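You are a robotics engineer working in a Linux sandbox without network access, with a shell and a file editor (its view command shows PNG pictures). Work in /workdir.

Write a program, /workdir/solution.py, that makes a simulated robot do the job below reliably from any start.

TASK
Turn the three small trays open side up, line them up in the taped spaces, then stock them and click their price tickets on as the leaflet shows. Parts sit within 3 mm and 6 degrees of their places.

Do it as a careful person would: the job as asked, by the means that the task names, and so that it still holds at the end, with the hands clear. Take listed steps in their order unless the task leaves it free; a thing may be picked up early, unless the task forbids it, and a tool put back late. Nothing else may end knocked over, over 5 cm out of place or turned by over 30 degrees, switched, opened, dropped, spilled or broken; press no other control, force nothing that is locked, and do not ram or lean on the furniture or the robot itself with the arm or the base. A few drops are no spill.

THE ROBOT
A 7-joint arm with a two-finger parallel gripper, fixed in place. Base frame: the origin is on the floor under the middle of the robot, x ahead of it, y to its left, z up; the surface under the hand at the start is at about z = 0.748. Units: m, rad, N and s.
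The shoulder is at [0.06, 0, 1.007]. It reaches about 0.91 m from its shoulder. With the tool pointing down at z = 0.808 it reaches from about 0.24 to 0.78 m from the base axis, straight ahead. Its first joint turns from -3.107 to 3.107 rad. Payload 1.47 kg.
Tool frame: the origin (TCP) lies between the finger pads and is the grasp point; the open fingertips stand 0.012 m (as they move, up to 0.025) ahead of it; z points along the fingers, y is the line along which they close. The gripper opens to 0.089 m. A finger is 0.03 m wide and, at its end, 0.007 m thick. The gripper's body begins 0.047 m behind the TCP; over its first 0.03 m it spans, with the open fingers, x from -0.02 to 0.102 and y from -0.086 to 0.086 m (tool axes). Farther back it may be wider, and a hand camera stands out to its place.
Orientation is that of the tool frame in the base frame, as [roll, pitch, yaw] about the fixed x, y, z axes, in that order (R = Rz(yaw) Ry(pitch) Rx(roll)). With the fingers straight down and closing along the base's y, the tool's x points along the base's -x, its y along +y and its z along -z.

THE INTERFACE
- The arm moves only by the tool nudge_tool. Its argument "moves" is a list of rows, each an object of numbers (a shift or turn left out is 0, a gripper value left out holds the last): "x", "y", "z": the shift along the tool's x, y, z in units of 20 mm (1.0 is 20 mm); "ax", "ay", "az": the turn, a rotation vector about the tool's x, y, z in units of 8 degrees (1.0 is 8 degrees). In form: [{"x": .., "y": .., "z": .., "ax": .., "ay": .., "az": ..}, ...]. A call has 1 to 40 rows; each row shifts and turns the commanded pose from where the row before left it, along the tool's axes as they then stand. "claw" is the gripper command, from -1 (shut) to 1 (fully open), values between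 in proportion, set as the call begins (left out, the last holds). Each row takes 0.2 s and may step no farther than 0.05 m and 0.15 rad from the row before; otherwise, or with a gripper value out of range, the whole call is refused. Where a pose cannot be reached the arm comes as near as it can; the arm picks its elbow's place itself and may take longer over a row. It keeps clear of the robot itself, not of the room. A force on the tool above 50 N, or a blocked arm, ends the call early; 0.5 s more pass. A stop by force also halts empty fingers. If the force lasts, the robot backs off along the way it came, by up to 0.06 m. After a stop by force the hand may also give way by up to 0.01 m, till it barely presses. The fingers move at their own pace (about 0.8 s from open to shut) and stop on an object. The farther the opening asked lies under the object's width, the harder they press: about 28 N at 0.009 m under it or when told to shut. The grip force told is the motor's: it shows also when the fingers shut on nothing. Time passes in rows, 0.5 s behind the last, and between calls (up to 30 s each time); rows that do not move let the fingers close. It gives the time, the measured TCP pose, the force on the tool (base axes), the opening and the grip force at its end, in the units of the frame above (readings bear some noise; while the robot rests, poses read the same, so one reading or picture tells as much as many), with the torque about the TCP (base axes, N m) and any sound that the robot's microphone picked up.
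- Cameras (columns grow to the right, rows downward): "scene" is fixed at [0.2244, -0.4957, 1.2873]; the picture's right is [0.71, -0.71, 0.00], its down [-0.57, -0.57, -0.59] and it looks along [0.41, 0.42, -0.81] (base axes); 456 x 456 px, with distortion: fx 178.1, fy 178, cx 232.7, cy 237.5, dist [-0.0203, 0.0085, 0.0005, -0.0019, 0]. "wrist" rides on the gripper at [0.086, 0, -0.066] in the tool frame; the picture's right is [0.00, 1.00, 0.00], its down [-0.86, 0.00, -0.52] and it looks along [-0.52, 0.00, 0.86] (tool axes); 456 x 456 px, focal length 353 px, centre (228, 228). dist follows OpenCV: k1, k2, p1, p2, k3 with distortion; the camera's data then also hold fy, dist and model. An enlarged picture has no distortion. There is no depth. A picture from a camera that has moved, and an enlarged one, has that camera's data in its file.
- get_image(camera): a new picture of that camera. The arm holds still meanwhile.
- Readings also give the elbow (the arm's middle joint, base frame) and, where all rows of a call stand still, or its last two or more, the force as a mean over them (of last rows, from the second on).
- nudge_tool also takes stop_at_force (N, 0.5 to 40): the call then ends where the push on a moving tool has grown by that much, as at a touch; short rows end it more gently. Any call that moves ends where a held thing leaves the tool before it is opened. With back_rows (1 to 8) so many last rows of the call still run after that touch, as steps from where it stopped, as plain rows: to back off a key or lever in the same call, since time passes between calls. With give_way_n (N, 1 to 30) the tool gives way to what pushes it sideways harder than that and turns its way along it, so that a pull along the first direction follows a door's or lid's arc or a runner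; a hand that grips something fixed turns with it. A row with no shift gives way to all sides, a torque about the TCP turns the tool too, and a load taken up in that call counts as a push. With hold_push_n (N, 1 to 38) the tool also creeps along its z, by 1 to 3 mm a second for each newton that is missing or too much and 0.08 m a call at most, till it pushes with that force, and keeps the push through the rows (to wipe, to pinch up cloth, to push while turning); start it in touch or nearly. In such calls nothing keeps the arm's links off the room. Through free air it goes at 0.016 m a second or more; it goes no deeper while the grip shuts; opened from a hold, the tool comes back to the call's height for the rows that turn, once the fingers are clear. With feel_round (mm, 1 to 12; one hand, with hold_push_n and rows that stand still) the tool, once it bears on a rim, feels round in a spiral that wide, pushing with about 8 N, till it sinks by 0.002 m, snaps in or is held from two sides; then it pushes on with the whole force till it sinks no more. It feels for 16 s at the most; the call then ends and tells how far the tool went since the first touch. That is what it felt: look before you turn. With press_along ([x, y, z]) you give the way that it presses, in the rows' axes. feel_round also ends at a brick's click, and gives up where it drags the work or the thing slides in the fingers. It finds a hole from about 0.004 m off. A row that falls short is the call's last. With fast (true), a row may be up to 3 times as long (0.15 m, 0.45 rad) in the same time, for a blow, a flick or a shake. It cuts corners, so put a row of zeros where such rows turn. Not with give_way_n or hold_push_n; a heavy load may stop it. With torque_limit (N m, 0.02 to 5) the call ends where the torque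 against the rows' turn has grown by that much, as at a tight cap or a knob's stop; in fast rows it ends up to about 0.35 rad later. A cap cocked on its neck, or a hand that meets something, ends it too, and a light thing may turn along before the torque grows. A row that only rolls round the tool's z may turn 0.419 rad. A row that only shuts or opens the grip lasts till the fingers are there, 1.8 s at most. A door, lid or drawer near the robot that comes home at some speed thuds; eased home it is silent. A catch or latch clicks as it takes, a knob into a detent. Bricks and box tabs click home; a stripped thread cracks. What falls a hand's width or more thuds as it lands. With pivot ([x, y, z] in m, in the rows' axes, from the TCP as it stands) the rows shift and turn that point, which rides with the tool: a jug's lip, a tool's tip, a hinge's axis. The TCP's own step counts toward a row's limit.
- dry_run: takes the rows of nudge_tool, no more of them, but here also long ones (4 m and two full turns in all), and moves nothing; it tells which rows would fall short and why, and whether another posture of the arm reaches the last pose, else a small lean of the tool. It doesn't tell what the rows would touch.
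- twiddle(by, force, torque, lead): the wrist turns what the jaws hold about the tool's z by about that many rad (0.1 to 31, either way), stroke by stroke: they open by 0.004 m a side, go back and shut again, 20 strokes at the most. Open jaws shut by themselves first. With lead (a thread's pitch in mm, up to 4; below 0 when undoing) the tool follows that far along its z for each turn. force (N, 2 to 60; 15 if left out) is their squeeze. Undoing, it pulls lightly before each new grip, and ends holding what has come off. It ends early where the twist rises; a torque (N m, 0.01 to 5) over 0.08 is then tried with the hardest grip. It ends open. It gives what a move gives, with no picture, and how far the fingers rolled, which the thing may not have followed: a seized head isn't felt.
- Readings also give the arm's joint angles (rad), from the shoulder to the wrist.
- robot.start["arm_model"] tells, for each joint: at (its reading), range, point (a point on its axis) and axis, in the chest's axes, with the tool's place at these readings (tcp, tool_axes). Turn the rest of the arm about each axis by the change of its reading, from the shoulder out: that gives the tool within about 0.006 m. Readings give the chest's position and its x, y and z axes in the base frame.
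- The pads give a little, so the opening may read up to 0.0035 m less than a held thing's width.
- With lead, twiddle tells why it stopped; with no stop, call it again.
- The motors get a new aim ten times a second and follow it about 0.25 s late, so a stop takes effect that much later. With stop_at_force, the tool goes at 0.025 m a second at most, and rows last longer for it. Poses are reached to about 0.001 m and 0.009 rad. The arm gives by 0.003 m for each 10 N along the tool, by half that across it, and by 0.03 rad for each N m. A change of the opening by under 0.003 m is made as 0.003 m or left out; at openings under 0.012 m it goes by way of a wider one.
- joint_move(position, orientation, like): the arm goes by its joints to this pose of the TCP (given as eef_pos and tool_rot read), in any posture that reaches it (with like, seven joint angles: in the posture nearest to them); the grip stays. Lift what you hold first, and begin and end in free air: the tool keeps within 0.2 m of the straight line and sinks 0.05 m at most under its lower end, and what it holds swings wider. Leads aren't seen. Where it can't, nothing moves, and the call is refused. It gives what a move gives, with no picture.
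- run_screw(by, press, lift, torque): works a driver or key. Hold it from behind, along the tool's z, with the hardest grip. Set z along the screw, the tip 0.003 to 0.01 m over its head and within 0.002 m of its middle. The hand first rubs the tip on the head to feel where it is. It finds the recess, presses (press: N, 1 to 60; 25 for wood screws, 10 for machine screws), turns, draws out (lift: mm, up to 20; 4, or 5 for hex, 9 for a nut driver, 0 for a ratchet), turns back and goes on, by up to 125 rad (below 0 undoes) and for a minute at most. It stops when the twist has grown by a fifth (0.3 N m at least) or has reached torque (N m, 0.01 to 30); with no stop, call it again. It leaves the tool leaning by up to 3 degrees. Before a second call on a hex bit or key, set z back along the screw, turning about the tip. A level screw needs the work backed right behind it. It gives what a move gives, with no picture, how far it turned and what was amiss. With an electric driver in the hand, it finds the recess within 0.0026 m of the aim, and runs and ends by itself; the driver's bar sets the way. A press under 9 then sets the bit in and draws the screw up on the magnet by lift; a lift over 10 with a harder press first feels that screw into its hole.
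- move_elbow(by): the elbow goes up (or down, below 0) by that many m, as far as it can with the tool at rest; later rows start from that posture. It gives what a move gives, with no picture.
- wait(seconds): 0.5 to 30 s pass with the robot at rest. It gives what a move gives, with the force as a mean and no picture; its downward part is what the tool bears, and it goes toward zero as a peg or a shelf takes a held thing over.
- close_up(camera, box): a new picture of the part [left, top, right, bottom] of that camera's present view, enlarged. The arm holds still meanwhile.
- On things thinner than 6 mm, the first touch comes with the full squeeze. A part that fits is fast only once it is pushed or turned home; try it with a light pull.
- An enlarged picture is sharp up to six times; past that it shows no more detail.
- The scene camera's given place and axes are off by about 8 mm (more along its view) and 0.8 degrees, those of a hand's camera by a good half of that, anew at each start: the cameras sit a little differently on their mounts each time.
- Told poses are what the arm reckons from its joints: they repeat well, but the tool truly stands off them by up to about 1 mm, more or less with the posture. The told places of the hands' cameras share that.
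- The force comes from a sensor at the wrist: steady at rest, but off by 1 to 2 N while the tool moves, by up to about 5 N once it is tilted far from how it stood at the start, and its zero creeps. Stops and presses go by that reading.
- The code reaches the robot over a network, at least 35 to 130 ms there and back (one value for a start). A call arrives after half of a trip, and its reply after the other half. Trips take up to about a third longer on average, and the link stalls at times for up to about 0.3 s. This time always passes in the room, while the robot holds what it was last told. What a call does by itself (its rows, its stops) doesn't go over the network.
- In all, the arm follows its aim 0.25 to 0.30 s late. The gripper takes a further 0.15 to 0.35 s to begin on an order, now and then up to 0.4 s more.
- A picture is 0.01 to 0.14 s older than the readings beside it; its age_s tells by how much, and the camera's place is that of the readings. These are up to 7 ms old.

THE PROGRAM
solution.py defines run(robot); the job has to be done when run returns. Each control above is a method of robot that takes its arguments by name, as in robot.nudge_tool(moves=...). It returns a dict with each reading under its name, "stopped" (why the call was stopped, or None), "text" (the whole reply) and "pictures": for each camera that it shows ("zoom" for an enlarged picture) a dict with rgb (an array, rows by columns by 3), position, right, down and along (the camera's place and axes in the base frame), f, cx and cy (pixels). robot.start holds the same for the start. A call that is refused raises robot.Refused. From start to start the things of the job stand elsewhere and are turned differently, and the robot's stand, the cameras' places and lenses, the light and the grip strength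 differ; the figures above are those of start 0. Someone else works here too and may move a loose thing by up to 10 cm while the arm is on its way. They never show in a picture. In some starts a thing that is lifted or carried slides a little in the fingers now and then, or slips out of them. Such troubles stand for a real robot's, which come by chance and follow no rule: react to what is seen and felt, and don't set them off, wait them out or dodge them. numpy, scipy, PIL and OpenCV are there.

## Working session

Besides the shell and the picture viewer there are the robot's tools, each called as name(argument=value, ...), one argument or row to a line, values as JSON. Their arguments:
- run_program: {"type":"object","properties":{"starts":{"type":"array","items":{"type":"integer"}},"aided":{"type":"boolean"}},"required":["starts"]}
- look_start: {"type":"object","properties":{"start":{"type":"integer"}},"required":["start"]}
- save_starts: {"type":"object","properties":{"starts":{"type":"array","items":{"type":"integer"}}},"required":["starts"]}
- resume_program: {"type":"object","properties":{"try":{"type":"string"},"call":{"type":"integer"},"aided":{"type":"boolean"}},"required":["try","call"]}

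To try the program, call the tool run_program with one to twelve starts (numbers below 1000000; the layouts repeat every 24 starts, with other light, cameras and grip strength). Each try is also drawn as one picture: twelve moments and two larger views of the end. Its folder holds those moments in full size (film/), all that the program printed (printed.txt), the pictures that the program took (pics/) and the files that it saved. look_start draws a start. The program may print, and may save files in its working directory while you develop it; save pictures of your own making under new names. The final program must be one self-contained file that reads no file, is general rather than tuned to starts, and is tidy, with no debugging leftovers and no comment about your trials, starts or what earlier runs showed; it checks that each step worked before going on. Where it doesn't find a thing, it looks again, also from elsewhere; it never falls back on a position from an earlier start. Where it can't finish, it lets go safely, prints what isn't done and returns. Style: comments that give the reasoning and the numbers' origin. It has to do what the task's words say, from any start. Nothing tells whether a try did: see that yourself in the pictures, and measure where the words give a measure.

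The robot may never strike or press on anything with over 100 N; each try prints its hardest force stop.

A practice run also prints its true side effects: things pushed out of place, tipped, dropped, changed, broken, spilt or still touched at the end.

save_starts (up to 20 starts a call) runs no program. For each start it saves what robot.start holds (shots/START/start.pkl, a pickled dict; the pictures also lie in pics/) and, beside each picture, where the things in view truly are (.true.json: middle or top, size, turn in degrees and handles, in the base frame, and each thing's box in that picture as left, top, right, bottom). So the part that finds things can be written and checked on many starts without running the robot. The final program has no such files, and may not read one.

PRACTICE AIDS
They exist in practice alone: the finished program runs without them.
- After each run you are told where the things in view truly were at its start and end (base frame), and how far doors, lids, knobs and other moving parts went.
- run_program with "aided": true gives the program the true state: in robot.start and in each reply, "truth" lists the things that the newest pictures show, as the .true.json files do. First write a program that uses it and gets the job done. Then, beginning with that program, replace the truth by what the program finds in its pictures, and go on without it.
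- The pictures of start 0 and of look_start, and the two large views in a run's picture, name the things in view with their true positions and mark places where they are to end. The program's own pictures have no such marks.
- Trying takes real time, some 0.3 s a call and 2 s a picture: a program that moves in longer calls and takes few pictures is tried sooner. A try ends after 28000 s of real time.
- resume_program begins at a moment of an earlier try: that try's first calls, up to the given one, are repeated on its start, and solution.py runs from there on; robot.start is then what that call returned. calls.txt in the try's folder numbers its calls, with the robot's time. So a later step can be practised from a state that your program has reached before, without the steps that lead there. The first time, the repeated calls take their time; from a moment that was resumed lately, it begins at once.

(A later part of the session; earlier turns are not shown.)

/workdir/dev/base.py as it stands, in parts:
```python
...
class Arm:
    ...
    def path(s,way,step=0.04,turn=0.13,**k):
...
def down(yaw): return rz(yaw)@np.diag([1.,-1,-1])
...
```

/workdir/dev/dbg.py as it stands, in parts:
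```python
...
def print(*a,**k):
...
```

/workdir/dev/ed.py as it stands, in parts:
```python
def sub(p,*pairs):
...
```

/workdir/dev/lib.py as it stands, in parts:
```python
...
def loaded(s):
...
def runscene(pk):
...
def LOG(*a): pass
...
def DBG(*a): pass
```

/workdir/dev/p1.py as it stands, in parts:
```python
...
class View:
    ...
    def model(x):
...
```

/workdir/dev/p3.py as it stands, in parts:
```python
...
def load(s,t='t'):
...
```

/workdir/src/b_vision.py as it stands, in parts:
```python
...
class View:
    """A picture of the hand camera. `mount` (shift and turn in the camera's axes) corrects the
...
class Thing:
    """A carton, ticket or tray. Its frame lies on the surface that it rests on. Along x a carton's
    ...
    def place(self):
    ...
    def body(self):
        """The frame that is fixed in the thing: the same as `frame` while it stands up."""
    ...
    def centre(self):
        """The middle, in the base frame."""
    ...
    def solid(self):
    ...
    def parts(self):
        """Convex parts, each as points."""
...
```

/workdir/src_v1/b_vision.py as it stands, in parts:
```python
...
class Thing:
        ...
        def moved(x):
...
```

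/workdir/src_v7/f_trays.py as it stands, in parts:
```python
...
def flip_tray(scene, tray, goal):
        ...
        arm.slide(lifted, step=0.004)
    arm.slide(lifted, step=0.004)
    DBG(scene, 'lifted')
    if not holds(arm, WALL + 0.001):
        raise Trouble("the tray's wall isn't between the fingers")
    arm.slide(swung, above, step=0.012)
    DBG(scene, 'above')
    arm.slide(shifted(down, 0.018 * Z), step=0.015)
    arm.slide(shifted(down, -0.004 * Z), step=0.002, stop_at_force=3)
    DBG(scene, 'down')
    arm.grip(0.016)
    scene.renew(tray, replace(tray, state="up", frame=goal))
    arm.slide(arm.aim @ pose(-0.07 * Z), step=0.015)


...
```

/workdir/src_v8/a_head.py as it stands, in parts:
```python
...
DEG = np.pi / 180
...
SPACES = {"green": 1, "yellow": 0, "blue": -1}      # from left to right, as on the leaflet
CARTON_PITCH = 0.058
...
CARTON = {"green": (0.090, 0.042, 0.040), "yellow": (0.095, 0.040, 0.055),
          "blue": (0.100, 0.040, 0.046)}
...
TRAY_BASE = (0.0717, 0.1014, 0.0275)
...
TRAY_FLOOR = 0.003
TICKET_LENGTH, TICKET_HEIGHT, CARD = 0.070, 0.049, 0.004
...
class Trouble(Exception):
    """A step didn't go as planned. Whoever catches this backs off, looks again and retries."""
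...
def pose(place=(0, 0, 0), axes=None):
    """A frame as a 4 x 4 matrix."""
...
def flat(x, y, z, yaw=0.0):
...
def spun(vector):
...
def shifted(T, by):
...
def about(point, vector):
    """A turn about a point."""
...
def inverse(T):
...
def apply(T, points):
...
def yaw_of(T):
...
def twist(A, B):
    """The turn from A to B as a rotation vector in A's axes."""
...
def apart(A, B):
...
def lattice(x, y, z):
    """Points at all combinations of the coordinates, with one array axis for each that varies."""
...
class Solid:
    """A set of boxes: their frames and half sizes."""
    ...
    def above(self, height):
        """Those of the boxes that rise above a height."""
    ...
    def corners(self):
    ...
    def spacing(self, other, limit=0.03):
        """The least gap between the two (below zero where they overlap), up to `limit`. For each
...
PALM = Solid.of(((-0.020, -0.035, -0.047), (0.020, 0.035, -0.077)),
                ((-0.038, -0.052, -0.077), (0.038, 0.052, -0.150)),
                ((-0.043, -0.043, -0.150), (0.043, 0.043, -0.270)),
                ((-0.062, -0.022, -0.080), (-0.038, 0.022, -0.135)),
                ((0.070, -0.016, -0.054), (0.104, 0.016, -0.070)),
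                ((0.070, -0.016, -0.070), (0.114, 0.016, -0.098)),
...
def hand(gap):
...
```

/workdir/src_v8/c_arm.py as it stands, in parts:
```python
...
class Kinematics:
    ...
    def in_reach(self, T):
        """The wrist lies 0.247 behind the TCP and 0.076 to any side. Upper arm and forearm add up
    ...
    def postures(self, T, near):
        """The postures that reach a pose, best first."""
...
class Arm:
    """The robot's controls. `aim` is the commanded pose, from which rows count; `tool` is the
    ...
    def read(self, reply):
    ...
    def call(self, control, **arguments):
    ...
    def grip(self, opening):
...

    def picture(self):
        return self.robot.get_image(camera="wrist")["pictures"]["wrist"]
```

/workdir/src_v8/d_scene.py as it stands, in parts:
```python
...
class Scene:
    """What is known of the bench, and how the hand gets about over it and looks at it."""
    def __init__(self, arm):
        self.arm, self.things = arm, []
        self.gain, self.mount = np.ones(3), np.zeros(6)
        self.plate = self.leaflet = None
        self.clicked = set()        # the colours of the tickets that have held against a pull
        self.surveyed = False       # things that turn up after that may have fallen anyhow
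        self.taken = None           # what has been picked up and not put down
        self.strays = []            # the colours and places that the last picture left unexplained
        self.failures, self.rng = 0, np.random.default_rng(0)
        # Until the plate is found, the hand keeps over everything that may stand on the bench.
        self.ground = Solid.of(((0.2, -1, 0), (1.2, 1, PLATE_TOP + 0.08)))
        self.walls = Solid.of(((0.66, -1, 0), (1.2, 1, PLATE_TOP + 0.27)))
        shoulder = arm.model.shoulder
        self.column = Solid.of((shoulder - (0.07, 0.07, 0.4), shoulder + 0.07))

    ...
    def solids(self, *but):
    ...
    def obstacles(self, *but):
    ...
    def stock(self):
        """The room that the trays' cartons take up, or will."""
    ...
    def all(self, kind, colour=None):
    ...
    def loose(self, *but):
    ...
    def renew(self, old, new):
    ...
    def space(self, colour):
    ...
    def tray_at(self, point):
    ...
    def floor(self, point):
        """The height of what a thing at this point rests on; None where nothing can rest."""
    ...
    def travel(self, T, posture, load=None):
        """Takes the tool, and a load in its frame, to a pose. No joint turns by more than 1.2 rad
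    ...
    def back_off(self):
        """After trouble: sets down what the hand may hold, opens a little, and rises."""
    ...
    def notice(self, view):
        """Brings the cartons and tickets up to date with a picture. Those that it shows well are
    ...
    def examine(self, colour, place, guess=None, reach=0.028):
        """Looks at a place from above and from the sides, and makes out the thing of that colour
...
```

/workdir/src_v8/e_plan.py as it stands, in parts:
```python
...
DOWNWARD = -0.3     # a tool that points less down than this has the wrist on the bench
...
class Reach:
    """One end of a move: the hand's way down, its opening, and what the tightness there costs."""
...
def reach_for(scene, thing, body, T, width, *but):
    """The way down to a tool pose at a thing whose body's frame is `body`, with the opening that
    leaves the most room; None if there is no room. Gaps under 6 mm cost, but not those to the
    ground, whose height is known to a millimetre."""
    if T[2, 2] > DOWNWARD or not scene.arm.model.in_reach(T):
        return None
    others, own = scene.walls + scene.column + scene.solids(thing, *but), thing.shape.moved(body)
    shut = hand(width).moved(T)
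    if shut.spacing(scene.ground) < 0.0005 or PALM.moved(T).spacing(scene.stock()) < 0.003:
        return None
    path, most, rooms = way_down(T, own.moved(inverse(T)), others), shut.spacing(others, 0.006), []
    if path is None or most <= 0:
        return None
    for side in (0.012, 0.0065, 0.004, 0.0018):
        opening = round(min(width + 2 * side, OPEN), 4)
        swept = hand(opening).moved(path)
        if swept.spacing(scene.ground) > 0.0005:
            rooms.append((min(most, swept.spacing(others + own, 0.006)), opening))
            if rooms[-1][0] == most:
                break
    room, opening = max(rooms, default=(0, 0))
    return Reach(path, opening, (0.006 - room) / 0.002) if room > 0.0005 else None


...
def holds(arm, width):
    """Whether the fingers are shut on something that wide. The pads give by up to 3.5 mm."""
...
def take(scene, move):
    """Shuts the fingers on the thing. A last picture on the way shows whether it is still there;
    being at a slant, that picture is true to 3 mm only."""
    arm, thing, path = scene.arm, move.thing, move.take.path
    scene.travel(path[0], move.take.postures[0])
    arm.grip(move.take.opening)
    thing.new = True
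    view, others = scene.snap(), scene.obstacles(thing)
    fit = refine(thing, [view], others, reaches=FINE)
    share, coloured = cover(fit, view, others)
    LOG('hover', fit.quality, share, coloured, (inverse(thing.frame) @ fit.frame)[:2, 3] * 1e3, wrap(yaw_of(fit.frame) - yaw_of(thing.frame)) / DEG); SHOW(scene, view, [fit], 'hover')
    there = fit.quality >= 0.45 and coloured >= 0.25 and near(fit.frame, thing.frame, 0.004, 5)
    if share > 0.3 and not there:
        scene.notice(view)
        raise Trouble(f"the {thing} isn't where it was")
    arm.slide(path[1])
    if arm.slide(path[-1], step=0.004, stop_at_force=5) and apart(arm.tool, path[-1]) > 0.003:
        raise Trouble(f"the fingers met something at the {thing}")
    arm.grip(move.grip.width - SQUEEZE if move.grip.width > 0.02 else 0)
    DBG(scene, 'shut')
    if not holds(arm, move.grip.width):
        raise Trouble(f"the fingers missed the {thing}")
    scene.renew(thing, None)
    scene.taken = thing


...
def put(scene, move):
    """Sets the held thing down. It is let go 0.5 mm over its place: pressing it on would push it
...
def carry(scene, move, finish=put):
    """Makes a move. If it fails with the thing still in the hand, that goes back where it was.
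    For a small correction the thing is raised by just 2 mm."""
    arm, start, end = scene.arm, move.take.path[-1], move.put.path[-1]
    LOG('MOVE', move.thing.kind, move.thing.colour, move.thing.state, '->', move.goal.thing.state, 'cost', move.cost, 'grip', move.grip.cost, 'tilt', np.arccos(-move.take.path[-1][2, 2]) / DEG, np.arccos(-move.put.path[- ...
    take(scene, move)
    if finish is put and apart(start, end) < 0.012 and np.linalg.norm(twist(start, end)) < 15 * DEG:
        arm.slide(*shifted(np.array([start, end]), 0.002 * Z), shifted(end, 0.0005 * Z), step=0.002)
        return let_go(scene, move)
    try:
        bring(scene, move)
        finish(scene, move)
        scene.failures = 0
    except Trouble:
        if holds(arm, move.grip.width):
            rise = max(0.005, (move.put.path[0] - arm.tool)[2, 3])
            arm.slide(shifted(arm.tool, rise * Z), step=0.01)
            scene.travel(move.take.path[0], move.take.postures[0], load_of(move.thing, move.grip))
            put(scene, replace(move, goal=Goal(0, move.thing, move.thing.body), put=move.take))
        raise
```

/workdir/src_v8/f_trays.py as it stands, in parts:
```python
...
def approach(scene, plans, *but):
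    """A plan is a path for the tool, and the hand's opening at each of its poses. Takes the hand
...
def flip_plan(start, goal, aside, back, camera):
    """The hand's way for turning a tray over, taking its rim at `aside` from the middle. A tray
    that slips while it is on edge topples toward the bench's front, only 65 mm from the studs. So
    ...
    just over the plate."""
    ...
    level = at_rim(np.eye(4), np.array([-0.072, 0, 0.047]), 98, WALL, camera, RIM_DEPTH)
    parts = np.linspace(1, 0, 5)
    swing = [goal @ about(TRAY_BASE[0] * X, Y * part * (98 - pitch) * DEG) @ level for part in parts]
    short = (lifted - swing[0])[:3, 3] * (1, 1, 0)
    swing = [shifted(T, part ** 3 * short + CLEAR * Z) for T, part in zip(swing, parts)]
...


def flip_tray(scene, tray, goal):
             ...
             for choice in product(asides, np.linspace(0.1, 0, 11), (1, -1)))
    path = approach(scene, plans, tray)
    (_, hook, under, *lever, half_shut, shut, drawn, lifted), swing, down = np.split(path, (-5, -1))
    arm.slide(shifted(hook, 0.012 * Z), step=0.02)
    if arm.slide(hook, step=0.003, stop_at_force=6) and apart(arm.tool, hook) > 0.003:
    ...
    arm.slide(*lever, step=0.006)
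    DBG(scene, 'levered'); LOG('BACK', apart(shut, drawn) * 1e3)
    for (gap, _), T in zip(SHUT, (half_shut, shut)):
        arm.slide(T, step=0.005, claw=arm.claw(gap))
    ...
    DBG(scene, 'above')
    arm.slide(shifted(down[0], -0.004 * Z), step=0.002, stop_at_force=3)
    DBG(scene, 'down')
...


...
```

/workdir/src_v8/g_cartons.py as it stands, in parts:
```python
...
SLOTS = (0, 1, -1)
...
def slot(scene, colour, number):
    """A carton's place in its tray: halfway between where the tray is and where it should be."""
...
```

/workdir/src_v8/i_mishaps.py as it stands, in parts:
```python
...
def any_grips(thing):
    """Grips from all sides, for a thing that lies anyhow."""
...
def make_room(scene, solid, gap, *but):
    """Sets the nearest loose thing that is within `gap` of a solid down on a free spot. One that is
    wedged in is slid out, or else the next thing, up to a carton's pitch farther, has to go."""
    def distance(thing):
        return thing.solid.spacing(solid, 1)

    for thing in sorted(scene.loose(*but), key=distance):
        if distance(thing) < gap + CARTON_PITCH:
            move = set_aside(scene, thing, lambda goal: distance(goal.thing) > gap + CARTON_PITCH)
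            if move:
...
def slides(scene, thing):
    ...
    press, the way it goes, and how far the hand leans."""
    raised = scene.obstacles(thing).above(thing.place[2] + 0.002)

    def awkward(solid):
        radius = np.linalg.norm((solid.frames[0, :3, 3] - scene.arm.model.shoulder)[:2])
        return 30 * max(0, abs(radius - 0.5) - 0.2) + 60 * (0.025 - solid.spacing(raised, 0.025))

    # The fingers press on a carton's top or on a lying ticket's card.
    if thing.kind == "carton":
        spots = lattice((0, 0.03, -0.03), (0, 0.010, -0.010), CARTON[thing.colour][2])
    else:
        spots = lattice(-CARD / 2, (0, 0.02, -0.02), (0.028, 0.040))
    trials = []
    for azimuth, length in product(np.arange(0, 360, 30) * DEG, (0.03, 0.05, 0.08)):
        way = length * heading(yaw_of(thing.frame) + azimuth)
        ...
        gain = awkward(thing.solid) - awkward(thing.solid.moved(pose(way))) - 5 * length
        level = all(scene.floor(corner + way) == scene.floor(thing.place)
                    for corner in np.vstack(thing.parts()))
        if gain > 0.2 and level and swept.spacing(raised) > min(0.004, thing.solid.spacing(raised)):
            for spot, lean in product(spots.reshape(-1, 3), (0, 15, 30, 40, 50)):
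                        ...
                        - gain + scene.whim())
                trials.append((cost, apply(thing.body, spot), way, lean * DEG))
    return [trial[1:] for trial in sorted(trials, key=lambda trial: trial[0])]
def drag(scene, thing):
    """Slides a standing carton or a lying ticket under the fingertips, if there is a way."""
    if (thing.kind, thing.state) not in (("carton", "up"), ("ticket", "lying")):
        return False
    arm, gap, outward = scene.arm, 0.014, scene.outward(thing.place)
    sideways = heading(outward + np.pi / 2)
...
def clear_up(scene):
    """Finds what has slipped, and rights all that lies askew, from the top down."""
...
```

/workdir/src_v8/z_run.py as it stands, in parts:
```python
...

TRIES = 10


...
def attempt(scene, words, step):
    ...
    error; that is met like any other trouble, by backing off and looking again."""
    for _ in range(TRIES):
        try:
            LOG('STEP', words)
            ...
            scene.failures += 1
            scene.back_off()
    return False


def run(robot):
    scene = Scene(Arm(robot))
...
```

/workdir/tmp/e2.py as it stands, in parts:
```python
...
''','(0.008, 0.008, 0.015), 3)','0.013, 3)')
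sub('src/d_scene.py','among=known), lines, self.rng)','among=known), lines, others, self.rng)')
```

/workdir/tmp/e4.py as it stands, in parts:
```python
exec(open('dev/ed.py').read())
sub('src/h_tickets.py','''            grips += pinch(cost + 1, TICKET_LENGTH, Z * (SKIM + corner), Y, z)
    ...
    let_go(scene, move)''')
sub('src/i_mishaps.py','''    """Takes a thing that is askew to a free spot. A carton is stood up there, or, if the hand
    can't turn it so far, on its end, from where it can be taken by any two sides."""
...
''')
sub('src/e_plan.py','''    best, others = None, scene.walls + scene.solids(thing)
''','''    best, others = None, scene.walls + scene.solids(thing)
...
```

```bash
cd /workdir && sed -n 141,236p src/b_vision.py; cat > tmp/v6.py <<'E'
exec(open('dev/lib.py').read())
sc=runscene('tmp/c41.pkl')
sc.things=[t for t in sc.things if not (t.kind=='carton' and t.colour=='yellow' and t.state=='up' and sc.tray_at(t.place))]
t=[t for t in sc.things if t.state=='askew'][0]
G=any_grips(t); n=0
for g in G:
    T=t.body@g.tool
    if T[2,2]>DOWNWARD: continue
    r=reach_for(sc,t,t.body,T,g.width)
    if abs(T[2,2])>0.99 or r: print(round(g.cost,1),g.width,T[:3,2],'ok' if r else '-', round(hand(g.width).moved(T).spacing(sc.solids(t))*1e3,1), round(PALM.moved(T).spacing(sc.stock())*1e3,1))
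E
python tmp/v6.py | head -30
```

```text
def tray_walls():
    """An upright tray as boxes: its floor, its handles, and eight leaning walls (four of them for
    the corners) that are as thick as the rim."""
    (a, b, r), rim = TRAY_RIM, TRAY_HEIGHT - HANDLE
    solid = Solid.of(((-0.055, -0.085, 0), (0.055, 0.085, TRAY_FLOOR)),
                     *[((-0.045, end * (b - 0.005), rim), (0.045, end * b, TRAY_HEIGHT))
                       for end in (-1, 1)])
    for angle in np.arange(8) * np.pi / 4:
        x, y, _ = np.sign(heading(angle).round(3))
        half = r * np.tan(np.pi / 8) + (a - r) * (x == 0) + (b - r) * (y == 0)
        top = flat(x * (a - r), y * (b - r), rim, angle) @ pose(r * X, turn(Y * TRAY_LEAN))
        solid += Solid.of(((-0.006, -half, -rim), (0, half, 0))).moved(top)
    return solid


TRAY_HULL, TRAY_WALLS = tray_hull(), tray_walls()


@dataclass(eq=False)
class Thing:
    """A carton, ticket or tray. Its frame lies on the surface that it rests on. Along x a carton's
    print reads, a standing ticket's label faces, and a lying ticket's card points."""
    kind: str
    colour: str
    state: str          # "up" as it is to end, "lying" (a ticket), "down" (a tray), or "askew"
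    frame: np.ndarray   # if askew, the body's frame
    quality: float = 0.0
    new: bool = False   # it has turned up, or been touched or let fall, and may lie anyhow
    among: Solid = Solid()      # things of its own colour, against which its outline doesn't show

    def __str__(self):
        return f"{self.colour} {self.kind}"

    @property
    def place(self):
        return self.frame[:3, 3]

    @property
    def body(self):
        """The frame that is fixed in the thing: the same as `frame` while it stands up."""
        if self.state == "down":
            return self.frame @ pose(Z * TRAY_HEIGHT, turn(Y * np.pi))
        return self.frame @ LAID if self.state == "lying" else self.frame

    @property
    def middle(self):
        """In the body's frame."""
        return np.vstack(self.shape.corners()).max(0) * Z / 2

    @property
    def centre(self):
        """The middle, in the base frame."""
        return apply(self.body, self.middle)

    @cached_property
    def shape(self):
        """In the body's frame."""
        if self.kind != "carton":
            return TICKET if self.kind == "ticket" else TRAY_WALLS
        length, width, height = CARTON[self.colour]
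        return Solid.of(((-length / 2, -width / 2, 0), (length / 2, width / 2, height)))

    @cached_property
    def solid(self):
        return self.shape.moved(self.body)

    def parts(self):
        """Convex parts, each as points."""
        return [apply(self.body, TRAY_HULL)] if self.kind == "tray" else self.solid.corners()

    def outline(self, view):
        """Points on the outline as that view sees it, 3 px apart, with their edges' directions
        and outward directions."""
        found = []
        for points in self.parts():
            uv = np.clip(view.project(points), -2000, 2000)
            ring = cv2.convexHull(uv.astype(np.float32), returnPoints=False).ravel()
            ends = np.roll(ring, -1)
            marks = np.r_[0, np.cumsum(np.linalg.norm(uv[ends] - uv[ring], axis=1))]
            edge, part = np.divmod(np.interp(np.arange(1.5, marks[-1], 3), marks,
                                             np.arange(len(marks))), 1)
            start, way = points[ring][np.int32(edge)], (points[ends] - points[ring])[np.int32(edge)]
            at = start + part[:, None] * way
            found.append(np.stack([at, unit(way), unit(at - points.mean(0))], 1))
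        at, along, outward = np.vstack(found).transpose(1, 0, 2)
        if self.kind == "tray":         # the hull leaves the handles out
            x, y, z = np.abs(apply(inverse(self.body), at)).T
            keep = (x > 0.048) | (y < 0.08) | (z < 0.03)
        else:                           # a ticket's foot and card also lie against each other
            normal = unit(np.cross(at - view.eye, along))
            beside = at + 0.0003 * normal * np.sign((normal * outward).sum(1))[:, None]
            keep = ~(self.solid + self.among).hides(view.eye, beside + 0.5 * (beside - view.eye))
        return at[keep], along[keep], outward[keep]


0.0 0.055 [ 0.01 -0.   -1.  ] - -3.7 30.0
0.0 0.055 [ 0.01 -0.   -1.  ] - -3.7 30.0
4.0 0.055 [ 0.01 -0.   -1.  ] - -0.5 30.0
4.0 0.055 [ 0.01 -0.   -1.  ] - -0.5 30.0
3.0 0.055 [ 0.01 -0.   -1.  ] - -2.9 30.0
3.0 0.055 [ 0.01 -0.   -1.  ] - -2.9 30.0
7.0 0.055 [ 0.01 -0.   -1.  ] - 0.4 30.0
7.0 0.055 [ 0.01 -0.   -1.  ] - 0.4 30.0
3.0 0.055 [ 0.01 -0.   -1.  ] - -4.5 30.0
3.0 0.055 [ 0.01 -0.   -1.  ] - -4.5 30.0
7.0 0.055 [ 0.01 -0.   -1.  ] - -1.3 30.0
7.0 0.055 [ 0.01 -0.   -1.  ] - -1.3 30.0
```

```bash
cd /workdir && python - <<'E'
exec(open('dev/ed.py').read())
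f='src/i_mishaps.py'
sub(f,'''    raised = scene.obstacles(thing).above(thing.place[2] + 0.002)

    def awkward(solid):
        radius = np.linalg.norm((solid.frames[0, :3, 3] - scene.arm.model.shoulder)[:2])
        return 30 * max(0, abs(radius - 0.5) - 0.2) + 60 * (0.025 - solid.spacing(raised, 0.025))

    # The fingers press on a carton's top or on a lying ticket's card.
    if thing.kind == "carton":
        spots = lattice((0, 0.03, -0.03), (0, 0.010, -0.010), CARTON[thing.colour][2])
    else:
        spots = lattice(-CARD / 2, (0, 0.02, -0.02), (0.028, 0.040))
''','''    corners, tray = np.vstack(thing.parts()), scene.tray_at(thing.place)
    raised = scene.obstacles(thing).above(corners[:, 2].min() + 0.004)

    def awkward(solid):
        middle = solid.frames[0, :3, 3]
        radius = np.linalg.norm((middle - scene.arm.model.shoulder)[:2])
        return (30 * max(0, abs(radius - 0.5) - 0.2) + 60 * (0.025 - solid.spacing(raised, 0.025))
                + (15 * np.linalg.norm((middle - tray.place)[:2]) if tray else 0))

    # The fingers press on a carton's upper face or on a lying ticket's card.
    if thing.kind == "carton":
        face = flat(*thing.centre[:2], corners[:, 2].max(), yaw_of(thing.frame))
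        spots = lattice((0, 0.03, -0.03), (0, 0.010, -0.010), 0)
    else:
        face, spots = thing.body, lattice(-CARD / 2, (0, 0.02, -0.02), (0.028, 0.040))
''')
sub(f,'''        level = all(scene.floor(corner + way) == scene.floor(thing.place)
                    for corner in np.vstack(thing.parts()))
''','''        level = all(scene.floor(corner + way) == scene.floor(thing.place) for corner in corners)
''')
sub(f,'trials.append((cost, apply(thing.body, spot), way, lean * DEG))','trials.append((cost, apply(face, spot), way, lean * DEG))')
sub(f,'''    """Slides a standing carton or a lying ticket under the fingertips, if there is a way."""
    if (thing.kind, thing.state) not in (("carton", "up"), ("ticket", "lying")):
        return False
''','''    """Slides a thing that lies flat under the fingertips, if there is a way."""
    on_long_face = thing.kind == "carton" and np.abs(thing.body[2, 1:3]).max() > np.cos(5 * DEG)
    if not on_long_face and thing.state != "lying":
        return False
''')
f='src/d_scene.py'
sub(f,'''        self.failures, self.rng = 0, np.random.default_rng(0)
''','''        self.failures, self.rng = 0, np.random.default_rng(0)
        self.botched = []           # the tool's poses in the grips that have failed of late
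''')
f='src/e_plan.py'
sub(f,'''    ground, whose height is known to a millimetre."""
    if T[2, 2] > DOWNWARD or not scene.arm.model.in_reach(T):
        return None
''','''    ground, whose height is known to a millimetre. They cost more after grips have failed, and a
    pose that has failed twice is given up."""
    failed = sum(apart(T, other) < 0.01 and np.linalg.norm(twist(T, other)) < 10 * DEG
                 for other in scene.botched)
    if failed > 1 or T[2, 2] > DOWNWARD or not scene.arm.model.in_reach(T):
        return None
''')
sub(f,'''    return Reach(path, opening, (0.006 - room) / 0.002) if room > 0.0005 else None
''','''    cost = (0.006 - room) / 0.002 * (1 + 2 * len(scene.botched)) + 3 * failed
    return Reach(path, opening, cost) if room > 0.0005 else None
''')
E
grep -n "failures" src/*.py
```

```text
src/d_scene.py:36:        self.failures, self.rng = 0, np.random.default_rng(0)
src/d_scene.py:105:        return 0.5 * self.failures * self.rng.random()
src/e_plan.py:245:        scene.failures = 0
src/z_run.py:29:            scene.failures = 0
src/z_run.py:33:            scene.failures += 1
```

```bash
cd /workdir && python - <<'E'
exec(open('dev/ed.py').read())
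f='src/e_plan.py'
sub(f,'''    arm, thing, path = scene.arm, move.thing, move.take.path
    scene.travel(path[0], move.take.postures[0])
''','''    arm, thing, path = scene.arm, move.thing, move.take.path
    scene.botched.append(path[-1])      # struck off again unless the hand is at fault
    scene.travel(path[0], move.take.postures[0])
''')
sub(f,'''        scene.notice(view)
        raise Trouble(f"the {thing} isn't where it was")
''','''        scene.botched.pop()
        scene.notice(view)
        raise Trouble(f"the {thing} isn't where it was")
''')
sub(f,'''        raise Trouble(f"the fingers missed the {thing}")
    scene.renew(thing, None)
''','''        raise Trouble(f"the fingers missed the {thing}")
    scene.botched.pop()
    scene.renew(thing, None)
''')
sub(f,'''        finish(scene, move)
        scene.failures = 0
    except Trouble:
        if holds(arm, move.grip.width):
''','''        finish(scene, move)
        scene.failures, scene.botched = 0, []
    except Trouble:
        if holds(arm, move.grip.width):
            scene.botched.append(end)
''')
sub(f,'They cost more after grips have failed, and a\n    pose that has failed twice is given up.','They cost more after moves have failed, and a\n    pose that has failed twice is given up.')
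f='src/d_scene.py'
sub(f,"# the tool's poses in the grips that have failed of late","# the tool's poses at which taking or putting has just failed")
f='src/z_run.py'
sub(f,'TRIES = 10\n','TRIES = 10      # for a step, with no move made in between; three times as many in all\n')
sub(f,'''    for _ in range(TRIES):
''','''    for _ in range(3 * TRIES):
''')
sub(f,'''            scene.failures = 0
''','''            scene.failures, scene.botched = 0, []
''')
sub(f,'''            scene.back_off()
    return False
''','''            scene.back_off()
            if scene.failures == TRIES:
                break
    return False
''')
f='src/f_trays.py'
sub(f,'''    parts = np.linspace(1, 0, 5)
    swing = [goal @ about(TRAY_BASE[0] * X, Y * part * (98 - pitch) * DEG) @ level for part in parts]
''','''    parts, tipped = np.linspace(1, 0, 5), Y * (98 - pitch) * DEG
    swing = [goal @ about(TRAY_BASE[0] * X, part * tipped) @ level for part in parts]
''')
sub(f,'''    path = approach(scene, plans, tray)
    (_, hook, under, *lever, half_shut, shut, drawn, lifted), swing, down = np.split(path, (-5, -1))
''','''    *path, down = approach(scene, plans, tray)
    (_, hook, under, *lever, half_shut, shut, drawn, lifted), swing = path[:-4], path[-4:]
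''')
sub(f,"shifted(down[0], -0.004 * Z)","shifted(down, -0.004 * Z)")
sub(f,"""    DBG(scene, 'levered'); LOG('BACK', apart(shut, drawn) * 1e3)
""","""    DBG(scene, 'levered')
""")
E
cat > tmp/v7.py <<'E'
exec(open('dev/lib.py').read())
def carry(scene,move,finish=None):
    scene.renew(move.thing,move.goal.thing); scene.arm.posture=move.put.postures[0]; scene.arm.tool=move.put.path[0]
    OUT.append(f'{move.thing.colour[0]}{move.thing.kind[0]}{move.thing.state[0]}>{move.goal.thing.state[0]}{move.cost:.0f}')
def press_and_slide(arm,a,b,f): OUT.append('drag%s'%np.round((b-a)[:2,3]*1e3).astype(int))
Scene.travel=lambda s,T,q,load=None: None
Scene.look=lambda *a: None
Scene.make_sure=lambda *a: None
Arm.grip=lambda *a: None
rng=np.random.default_rng(int(sys.argv[1]))
def go(sc,tag):
    global OUT; OUT=[]; t0=time.time()
    try: clear_up(sc)
    except Trouble as e: OUT.append('FAIL '+str(e))
    print(tag,' '.join(OUT),round(time.time()-t0),flush=True)
if sys.argv[1]=='0': go(runscene('tmp/c41.pkl'),'c41')
for s in range(int(sys.argv[1]),20,2):
  for rep in range(3):
    sc=loaded(s); sc.things=sc.loose()+[Thing('tray',c,'up',sc.space(c),1) for c in SPACES]; sc.arm.posture=np.array([0,0,0,1.8,0,1.3,0.])
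    col=rng.choice(list(SPACES)); n=rng.integers(3); cs=sc.all('carton',col); side=rng.choice([-1,1])
    for c in list(SPACES)[:list(SPACES).index(col)]:
        for k,t in zip(SLOTS,sc.all('carton',c)): sc.renew(t,replace(t,frame=slot(sc,c,k)))
    for k,t in zip((0,-side)[:n],cs): sc.renew(t,replace(t,frame=slot(sc,col,k)))
    t=cs[2]; q=rng.choice([1,2,3]); l,w,h=CARTON[col]; ww,hh=(h,w) if q%2 else (w,h)
    y=side*(0.0955-ww/2-rng.uniform(0,0.008)); x=rng.uniform(-1,1)*(0.064-l/2)
    body=sc.space(col)@flat(x,y,TRAY_FLOOR+hh/2,rng.choice([0,np.pi])+rng.normal()*0.03)@spun(X*q*np.pi/2)@pose(-t.middle)
    sc.renew(t,replace(t,state='askew',frame=body)); go(sc,f'{s} {col} n{n} q{q} y{y*1e3:.0f}')
E
(python tmp/v7.py 0 > tmp/v7a.txt 2>&1 &  python tmp/v7.py 1 > tmp/v7b.txt 2>&1; wait); cat tmp/v7[ab].txt
```

```text
c41 ycu>u3 drag[ -2 -50] yca>a3 yca>u3 3
0 blue n1 q1 y72 drag[ 15 -26] ytl>l2 ycu>u3 FAIL there is no room for the hand 4
0 blue n1 q3 y68 drag[-26 -15] bcu>u6 bca>a7 bca>u6 3
0 blue n0 q3 y-72 drag[ 1 80] bca>a2 bca>u6 1
2 green n0 q1 y72 drag[ 16 -25] gca>a5 gca>u3 1
2 green n2 q2 y70 gcu>u7 drag[ -1 -50] gca>a4 gca>u4 3
2 blue n1 q3 y67 bcu>u2 drag[  0 -50] bca>a2 bca>u6 2
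4 yellow n2 q2 y73 yca>a12 yca>u3 3
4 blue n1 q3 y-70 bcu>u1 drag[-2 80] bca>a2 bca>u6 2
4 blue n1 q3 y-71 drag[-16  25] drag[ 0 30] bca>a4 bca>u3 3
6 green n1 q1 y68 gca>a9 gca>u8 1
6 yellow n0 q2 y69 yca>a8 yca>u3 1
6 green n2 q3 y-71 drag[15 26] gcu>u7 drag[ 0 30] gca>a5 gca>u3 4
8 blue n0 q3 y70 drag[ 16 -26] bca>a4 bca>u6 2
8 yellow n1 q2 y-72 yca>a9 yca>u3 1
8 yellow n2 q3 y64 ycu>u3 drag[  0 -50] yca>a7 yca>u6 3
10 yellow n0 q1 y62 yca>a12 yca>a5 yca>u6 3
10 green n0 q3 y-68 gca>a9 gca>u8 1
10 green n0 q3 y74 drag[-15 -26] gca>a5 gca>u3 1
12 yellow n2 q2 y-74 yca>a11 yca>u2 1
12 blue n1 q2 y68 bca>a8 bca>u2 1
12 green n1 q1 y70 drag[ 26 -15] gca>a9 gca>u3 1
14 blue n2 q1 y66 bca>a9 bca>u6 2
14 green n1 q3 y71 drag[ 15 -26] drag[  0 -30] gca>a4 gca>u6 2
14 green n0 q1 y-73 drag[ 1 80] gca>a3 gca>u3 1
16 blue n2 q2 y-73 drag[15 26] bcu>u3 FAIL there is no room for the hand 4
16 blue n2 q2 y71 bca>a12 bca>u2 3
16 blue n0 q2 y68 bca>a8 bca>u2 2
18 blue n2 q1 y70 drag[ 26 -15] bcu>u8 bca>a7 bca>u6 3
18 yellow n0 q3 y60 yca>a9 yca>u3 0
18 blue n1 q2 y-72 drag[-15  26] ytl>l2 gtl>l1 FAIL there is no room for the hand 3
1 yellow n1 q3 y67 drag[-26 -15] ycu>u5 yca>a6 yca>u3 4
1 green n0 q1 y71 drag[ 15 -26] gca>a4 gca>u3 1
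1 blue n1 q1 y66 bcu>u2 drag[  0 -50] bca>a3 bca>u6 3
3 yellow n1 q3 y-66 ycu>u2 drag[ 0 50] yca>a5 yca>u6 2
3 yellow n1 q3 y-60 ycu>u3 yca>a9 yca>u6 2
3 yellow n2 q1 y-64 ycu>u3 drag[16 25] yca>a4 yca>u6 2
5 yellow n2 q2 y-68 yca>a5 yca>u3 1
5 yellow n1 q2 y-69 yca>a9 yca>u3 1
5 yellow n2 q2 y71 yca>a9 yca>u2 2
7 green n0 q3 y74 drag[-15 -26] gca>a5 gca>u3 1
7 yellow n0 q3 y-61 yca>a9 yca>u6 1
7 yellow n2 q3 y-62 ycu>u3 drag[-15  26] yca>a4 yca>u6 2
9 yellow n0 q2 y69 yca>a9 yca>u6 2
9 green n1 q3 y71 drag[ 26 -14] gca>a9 gca>u4 1
9 yellow n2 q3 y61 ycu>u3 yca>a9 yca>u6 2
11 green n2 q3 y-75 drag[-26  16] gca>a7 gca>u6 1
11 green n1 q1 y70 drag[ 26 -15] gca>a8 gca>u8 1
11 yellow n1 q2 y-75 drag[-15  26] FAIL there is no room for the hand 1
13 green n2 q2 y71 drag[-26 -16] gca>a9 gca>u3 1
13 yellow n0 q3 y-66 drag[-16  25] yca>a4 yca>u6 1
13 green n0 q1 y-73 drag[-15  26] gca>a6 gca>u3 1
15 blue n0 q1 y-67 drag[-1 50] bca>a2 bca>u6 2
15 yellow n2 q3 y65 ycu>u3 drag[ -1 -50] yca>a7 yca>u6 3
15 yellow n0 q2 y-73 drag[ 1 80] yca>a2 yca>u3 2
17 green n2 q3 y69 gca>a9 gca>u6 0
17 yellow n2 q2 y75 drag[  1 -30] ycu>u3 drag[  0 -30] yca>a3 yca>u3 2
17 green n0 q2 y68 gca>a14 gca>u4 1
19 blue n2 q1 y-69 bcu>u3 drag[ 2 50] bca>a3 bca>u7 3
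19 blue n0 q3 y71 drag[ -2 -50] bca>a3 bca>u6 2
19 green n1 q3 y-70 gcu>u1 drag[ 0 50] gca>a3 gca>u3 2
```

```bash
cd /workdir && sed -i 's/(0.03, 0.05, 0.08)):/(0.015, 0.03, 0.05, 0.08)):/' src/i_mishaps.py && (python tmp/v7.py 0 > tmp/v7a.txt 2>&1 &  python tmp/v7.py 1 > tmp/v7b.txt 2>&1; wait); cat tmp/v7[ab].txt | grep "drag.*drag\|FAIL"; (python tmp/k11.py 0 > tmp/k11a.txt 2>&1 &  python tmp/k11.py 1 > tmp/k11b.txt 2>&1; wait); cat tmp/k11[ab].txt | wc -l;  cat tmp/k11[ab].txt | grep "FAIL\|Err"
```

```text
7 yellow n2 q3 y-62 drag[-15   0] ycu>u3 drag[ 0 50] yca>a8 yca>u6 3
48
start0/ wallend green drag FAIL 1.7
```

```bash
cd /workdir && sed "s#exec(open('dev/lib.py').read())#exec(open('dev/lib.py').read().replace('/workdir/src/','/workdir/src_v8/'))#" tmp/k11.py > tmp/k11o.py && python tmp/k11o.py 0 | head -12 > tmp/o.txt; paste -d'|' tmp/o.txt <(head -12 tmp/k11a.txt) | cut -c1-170
```

```text
start0/ wallend blue cu>a12 tu>u8 2.8|start0/ wallend blue cu>a12 tu>u8 3.2
start0/ wallend green cu>u7 drag tu>u7 4.4|start0/ wallend green drag FAIL 1.7
start0/ wall yellow cu>u3 tu>u6 1.7|start0/ wall yellow cu>u3 tu>u6 1.6
start0/ between yellow cu>a12 cu>a12 tu>u3 8.2|start0/ between yellow cu>a12 cu>a12 tu>u3 9.6
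start13 wallend yellow cu>u7 tu>u6 3.2|start13 wallend yellow cu>u7 tu>u6 3.4
start13 wallend blue cu>a12 tu>u7 2.1|start13 wallend blue cu>a12 tu>u7 2.2
start13 wall green tu>u6 0.9|start13 wall green tu>u6 0.8
start13 between green cu>u7 drag tu>u7 2.9|start13 between green cu>u7 drag tu>u7 3.2
start15 wallend green cu>u7 drag tu>u6 5.7|start15 wallend green drag tu>u7 4.9
start15 wallend blue cu>u3 drag tu>u7 2.6|start15 wallend blue drag tu>u8 1.2
start15 wall blue cu>u3 cu>u3 tu>u7 2.1|start15 wall blue cu>u3 cu>u3 tu>u7 2.2
start15 between yellow cu>a12 cu>a11 tu>u3 9.4|start15 between yellow cu>a12 cu>a11 tu>u3 9.3Traceback (most recent call last):
  File "/workdir/tmp/k11o.py", line 22, in <module>
    print(f[9:16],name,col,' '.join(OUT),round(time.time()-t0,1),flush=True)
    ~~~~~^^^^^^^^^^^^^^^^^^^^^^^^^^^^^^^^^^^^^^^^^^^^^^^^^^^^^^^^^^^^^^^^^^^
BrokenPipeError: [Errno 32] Broken pipe
Exception ignored on flushing sys.stdout:
BrokenPipeError: [Errno 32] Broken pipe
```

```bash
cd /workdir && python - <<'E'
exec(open('dev/ed.py').read())
f='src/i_mishaps.py'
sub(f,'''    raised = scene.obstacles(thing).above(corners[:, 2].min() + 0.004)

    def awkward(solid):
        middle = solid.frames[0, :3, 3]
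        radius = np.linalg.norm((middle - scene.arm.model.shoulder)[:2])
        return (30 * max(0, abs(radius - 0.5) - 0.2) + 60 * (0.025 - solid.spacing(raised, 0.025))
                + (15 * np.linalg.norm((middle - tray.place)[:2]) if tray else 0))
''','''    around = [other.solid for other in scene.things if other is not thing]
    around = [solid.above(corners[:, 2].min() + 0.004)
              for solid in around + [scene.ground + scene.walls]]
    raised = sum(around, Solid())

    def awkward(solid):
        middle = solid.frames[0, :3, 3]
        radius = np.linalg.norm((middle - scene.arm.model.shoulder)[:2])
        return (30 * max(0, abs(radius - 0.5) - 0.2)
                + 60 * sum(0.025 - solid.spacing(other, 0.025) for other in around)
                + (15 * np.linalg.norm((middle - tray.place)[:2]) if tray else 0))
''')
sub(f,'''    wedged in is slid out, or else the next thing, up to a carton's pitch farther, has to go."""
''','''    wedged in is slid out, or else the next thing has to go: up to a carton's pitch farther, or two
    in a tray."""
''')
sub(f,'''        if distance(thing) < gap + CARTON_PITCH:
''','''        if distance(thing) < gap + CARTON_PITCH * (2 if scene.tray_at(thing.place) else 1):
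''')
sub(f,"return thing.solid.spacing(solid, 1)","return thing.solid.spacing(solid, 1)")
E
(python tmp/v7.py 0 > tmp/v7a.txt 2>&1 &  python tmp/v7.py 1 > tmp/v7b.txt 2>&1; wait); cat tmp/v7[ab].txt | grep "drag.*drag\|FAIL\|Err"; (python tmp/k11.py 0 > tmp/k11a.txt 2>&1 &  python tmp/k11.py 1 > tmp/k11b.txt 2>&1; wait); cat tmp/k11[ab].txt | wc -l;  cat tmp/k11[ab].txt | grep "FAIL\|Err\|drag.*drag"; (python tmp/t5.py 0 > tmp/t5a.txt 2>&1 &  python tmp/t5.py 1 > tmp/t5b.txt 2>&1; wait); cat tmp/t5[ab].txt | grep -c .; cat tmp/t5[ab].txt | grep "FAIL\|Err\|drag" | cut -c1-220
```

```text
0 blue n1 q1 y72 drag[15  0] bcu>u1 drag[  1 -80] bca>a3 bca>u6 3
0 blue n1 q3 y68 drag[-15   0] bcu>u2 drag[ -1 -50] bca>a3 bca>u6 3
12 green n1 q1 y70 drag[15  0] gcu>u2 drag[  1 -80] gca>a6 gca>u4 2
18 blue n2 q1 y70 drag[15  0] bcu>u4 drag[  0 -50] bca>a3 bca>u6 3
1 yellow n1 q3 y67 drag[-15   0] ycu>u2 drag[  1 -50] yca>a2 yca>u6 4
7 yellow n2 q3 y-62 drag[-15   0] ycu>u3 drag[ 0 50] yca>a8 yca>u6 3
11 green n1 q1 y70 drag[15  0] gcu>u1 drag[  0 -80] gca>a4 gca>u3 2
13 green n2 q2 y71 drag[-15   0] drag[  0 -15] gca>a9 gca>u3 1
48
start3/ between blue drag cu>u3 drag tu>u5 7.9
start14 between green drag cu>u7 drag tu>u4 8.9
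start4/ between blue drag cu>u3 drag tu>u4 8.5
start9/ between blue drag cu>u3 drag tu>u5 8.9
20
2 T0/0 T5/0 T8/0 drag drag T6/12 T8/0 | T0/0 T2/0 T3/0 | T0/0 T3/0 drag T3/0 || T9/0 T5/0 T5/0 13
4 T0/0 T5/0 T8/0 T5/0 T8/0 | T0/0 T3/0 T3/0 | T1/0 T4/24 drag T3/12 || T9/0 T5/0 T5/0 13
14 T0/0 T5/0 T8/0 T5/0 T8/0 | T0/0 T3/0 drag f1/0 drag T3/12 | T0/0 T3/0 T5/12 || T9/0 T5/0 T5/0 13
16 T0/0 T5/0 T8/0 T5/0 T8/0 | T0/0 T2/0 T2/0 | T1/12 T4/24 drag T6/36 || T9/0 T5/0 T5/0 13
18 T0/0 T5/0 T8/0 T5/0 T8/0 | T1/0 T4/0 T3/0 | T0/0 T3/12 drag T4/24 || T9/0 T5/0 T5/0 13
15 T0/0 T5/0 T8/0 T5/0 T8/0 | T0/0 T3/0 drag T3/0 | T0/0 T3/0 T3/12 || T9/0 T5/0 T5/0 13
```

```bash
cd /workdir && cat > tmp/v8.py <<'E'
import sys
exec(open('dev/lib.py').read().replace('/workdir/src/','/workdir/'+sys.argv[1]+'/'))
for f in sorted(glob.glob('runs/057_start*/e*.pkl')+glob.glob('runs/051_start*/e*.pkl'))[::2]:
    d=pickle.load(open(f,'rb')); sc=runscene(f)
    V=[View(v,Solid(*v['screen']),sc.gain,sc.mount) for v in d['views']]
    it=iter(V+V[3:]); Scene.view=lambda *a: next(it)
    g=d['guess'] and Thing(*d['guess']); sc.things+=[g] if g else []
    try: t=sc.examine(d['colour'],d['place'],g)
    except StopIteration: t=None
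    print(f[5:],t and f'{t.kind} {t.state} {t.quality:.2f} {np.round(apply(inverse(sc.plate),t.centre)*1e3).astype(int).tolist()} {np.degrees(np.arccos(t.body[2,2])):.0f}'.replace(', ',','),flush=True)
E
(timeout 560 python tmp/v8.py src_v8 > tmp/v8a.txt 2>&1 &  timeout 560 python tmp/v8.py src > tmp/v8b.txt 2>&1; wait); wc -l tmp/v8[ab].txt; paste -d' ' tmp/v8a.txt tmp/v8b.txt | awk '{ if ($3!=$9 || $2!=$8) print }'
```

```text
  78 tmp/v8a.txt
  78 tmp/v8b.txt
 156 total
051_start1/e0486.pkl None 051_start1/e0486.pkl None
051_start1/e0659.pkl None 051_start1/e0659.pkl None
051_start10/e1117.pkl None 051_start10/e1117.pkl None
051_start12/e0744.pkl None 051_start12/e0744.pkl None
051_start12/e0865.pkl None 051_start12/e0865.pkl None
051_start16/e0836.pkl None 051_start16/e0836.pkl None
057_start37/e0294.pkl None 057_start37/e0294.pkl None
057_start37/e0390.pkl None 057_start37/e0390.pkl None
057_start37/e0453.pkl None 057_start37/e0453.pkl None
057_start37/e0903.pkl None 057_start37/e0903.pkl None
057_start38/e0461.pkl None 057_start38/e0461.pkl None
057_start38/e0499.pkl None 057_start38/e0499.pkl None
057_start38/e0564.pkl None 057_start38/e0564.pkl None
057_start40/e0252.pkl None 057_start40/e0252.pkl None
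057_start40/e0331.pkl None 057_start40/e0331.pkl None
057_start50/e0403.pkl None 057_start50/e0403.pkl None
057_start59/e0419.pkl None 057_start59/e0419.pkl None
057_start59/e0663.pkl None 057_start59/e0663.pkl None
057_start59/e0893.pkl None 057_start59/e0893.pkl None
057_start61/e0235.pkl None 057_start61/e0235.pkl None
057_start61/e0307.pkl None 057_start61/e0307.pkl None
057_start61/e0670.pkl None 057_start61/e0670.pkl None
057_start61/e1327.pkl None 057_start61/e1327.pkl None
```

```bash
cd /workdir && paste -d' ' tmp/v8a.txt tmp/v8b.txt | grep -v None | python -c "
import sys,numpy as np
for l in sys.stdin:
    p=l.split(); a,b=eval(p[4]),eval(p[10]); d=np.linalg.norm(np.subtract(a,b))
    if d>1.8 or abs(int(p[5])-int(p[11]))>3: print(l.strip())
"; python - <<'E'
exec(open('dev/ed.py').read())
sub('src/c_arm.py','''    def picture(self):
''','''    def picture(self):
        """The hand sways by half a pixel for half a second after a move."""
        self.call(self.robot.wait, seconds=0.5)
''')
E
cat > tmp/v9.py <<'E'
exec(open('dev/lib.py').read())
for f in sys.argv[1:]:
    d=pickle.load(open(f,'rb')); sc=runscene(f)
    V=[View(v,Solid(*v['screen']),sc.gain,sc.mount) for v in d['views']]
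    it=iter(V+V[3:]); Scene.view=lambda *a: next(it)
    g=d['guess'] and Thing(*d['guess']); sc.things+=[g] if g else []
    t=sc.examine(d['colour'],d['place'],g)
    print(f[5:],t and f'{t.kind} {t.state} {t.quality:.2f} {np.round(apply(inverse(sc.plate),t.centre)*1e3).astype(int).tolist()} {np.degrees(np.arccos(t.body[2,2])):.0f}')
E
python tmp/v9.py runs/057_start40/e1645.pkl runs/057_start40/e1731.pkl runs/057_start40/e1681.pkl; sed -i 's/^SEED=2/SEED=3/' dev/x24.py; dev/build.sh dev/x24.py
```

```text
051_start9/e0455.pkl carton askew 0.63 [4,-40,50] 82 051_start9/e0455.pkl carton askew 0.62 [4,-39,52] 81
057_start40/e1645.pkl ticket up 0.98 [-124, 0, 24] 0
057_start40/e1731.pkl None
057_start40/e1681.pkl ticket up 0.87 [169, 0, 8] 0
```

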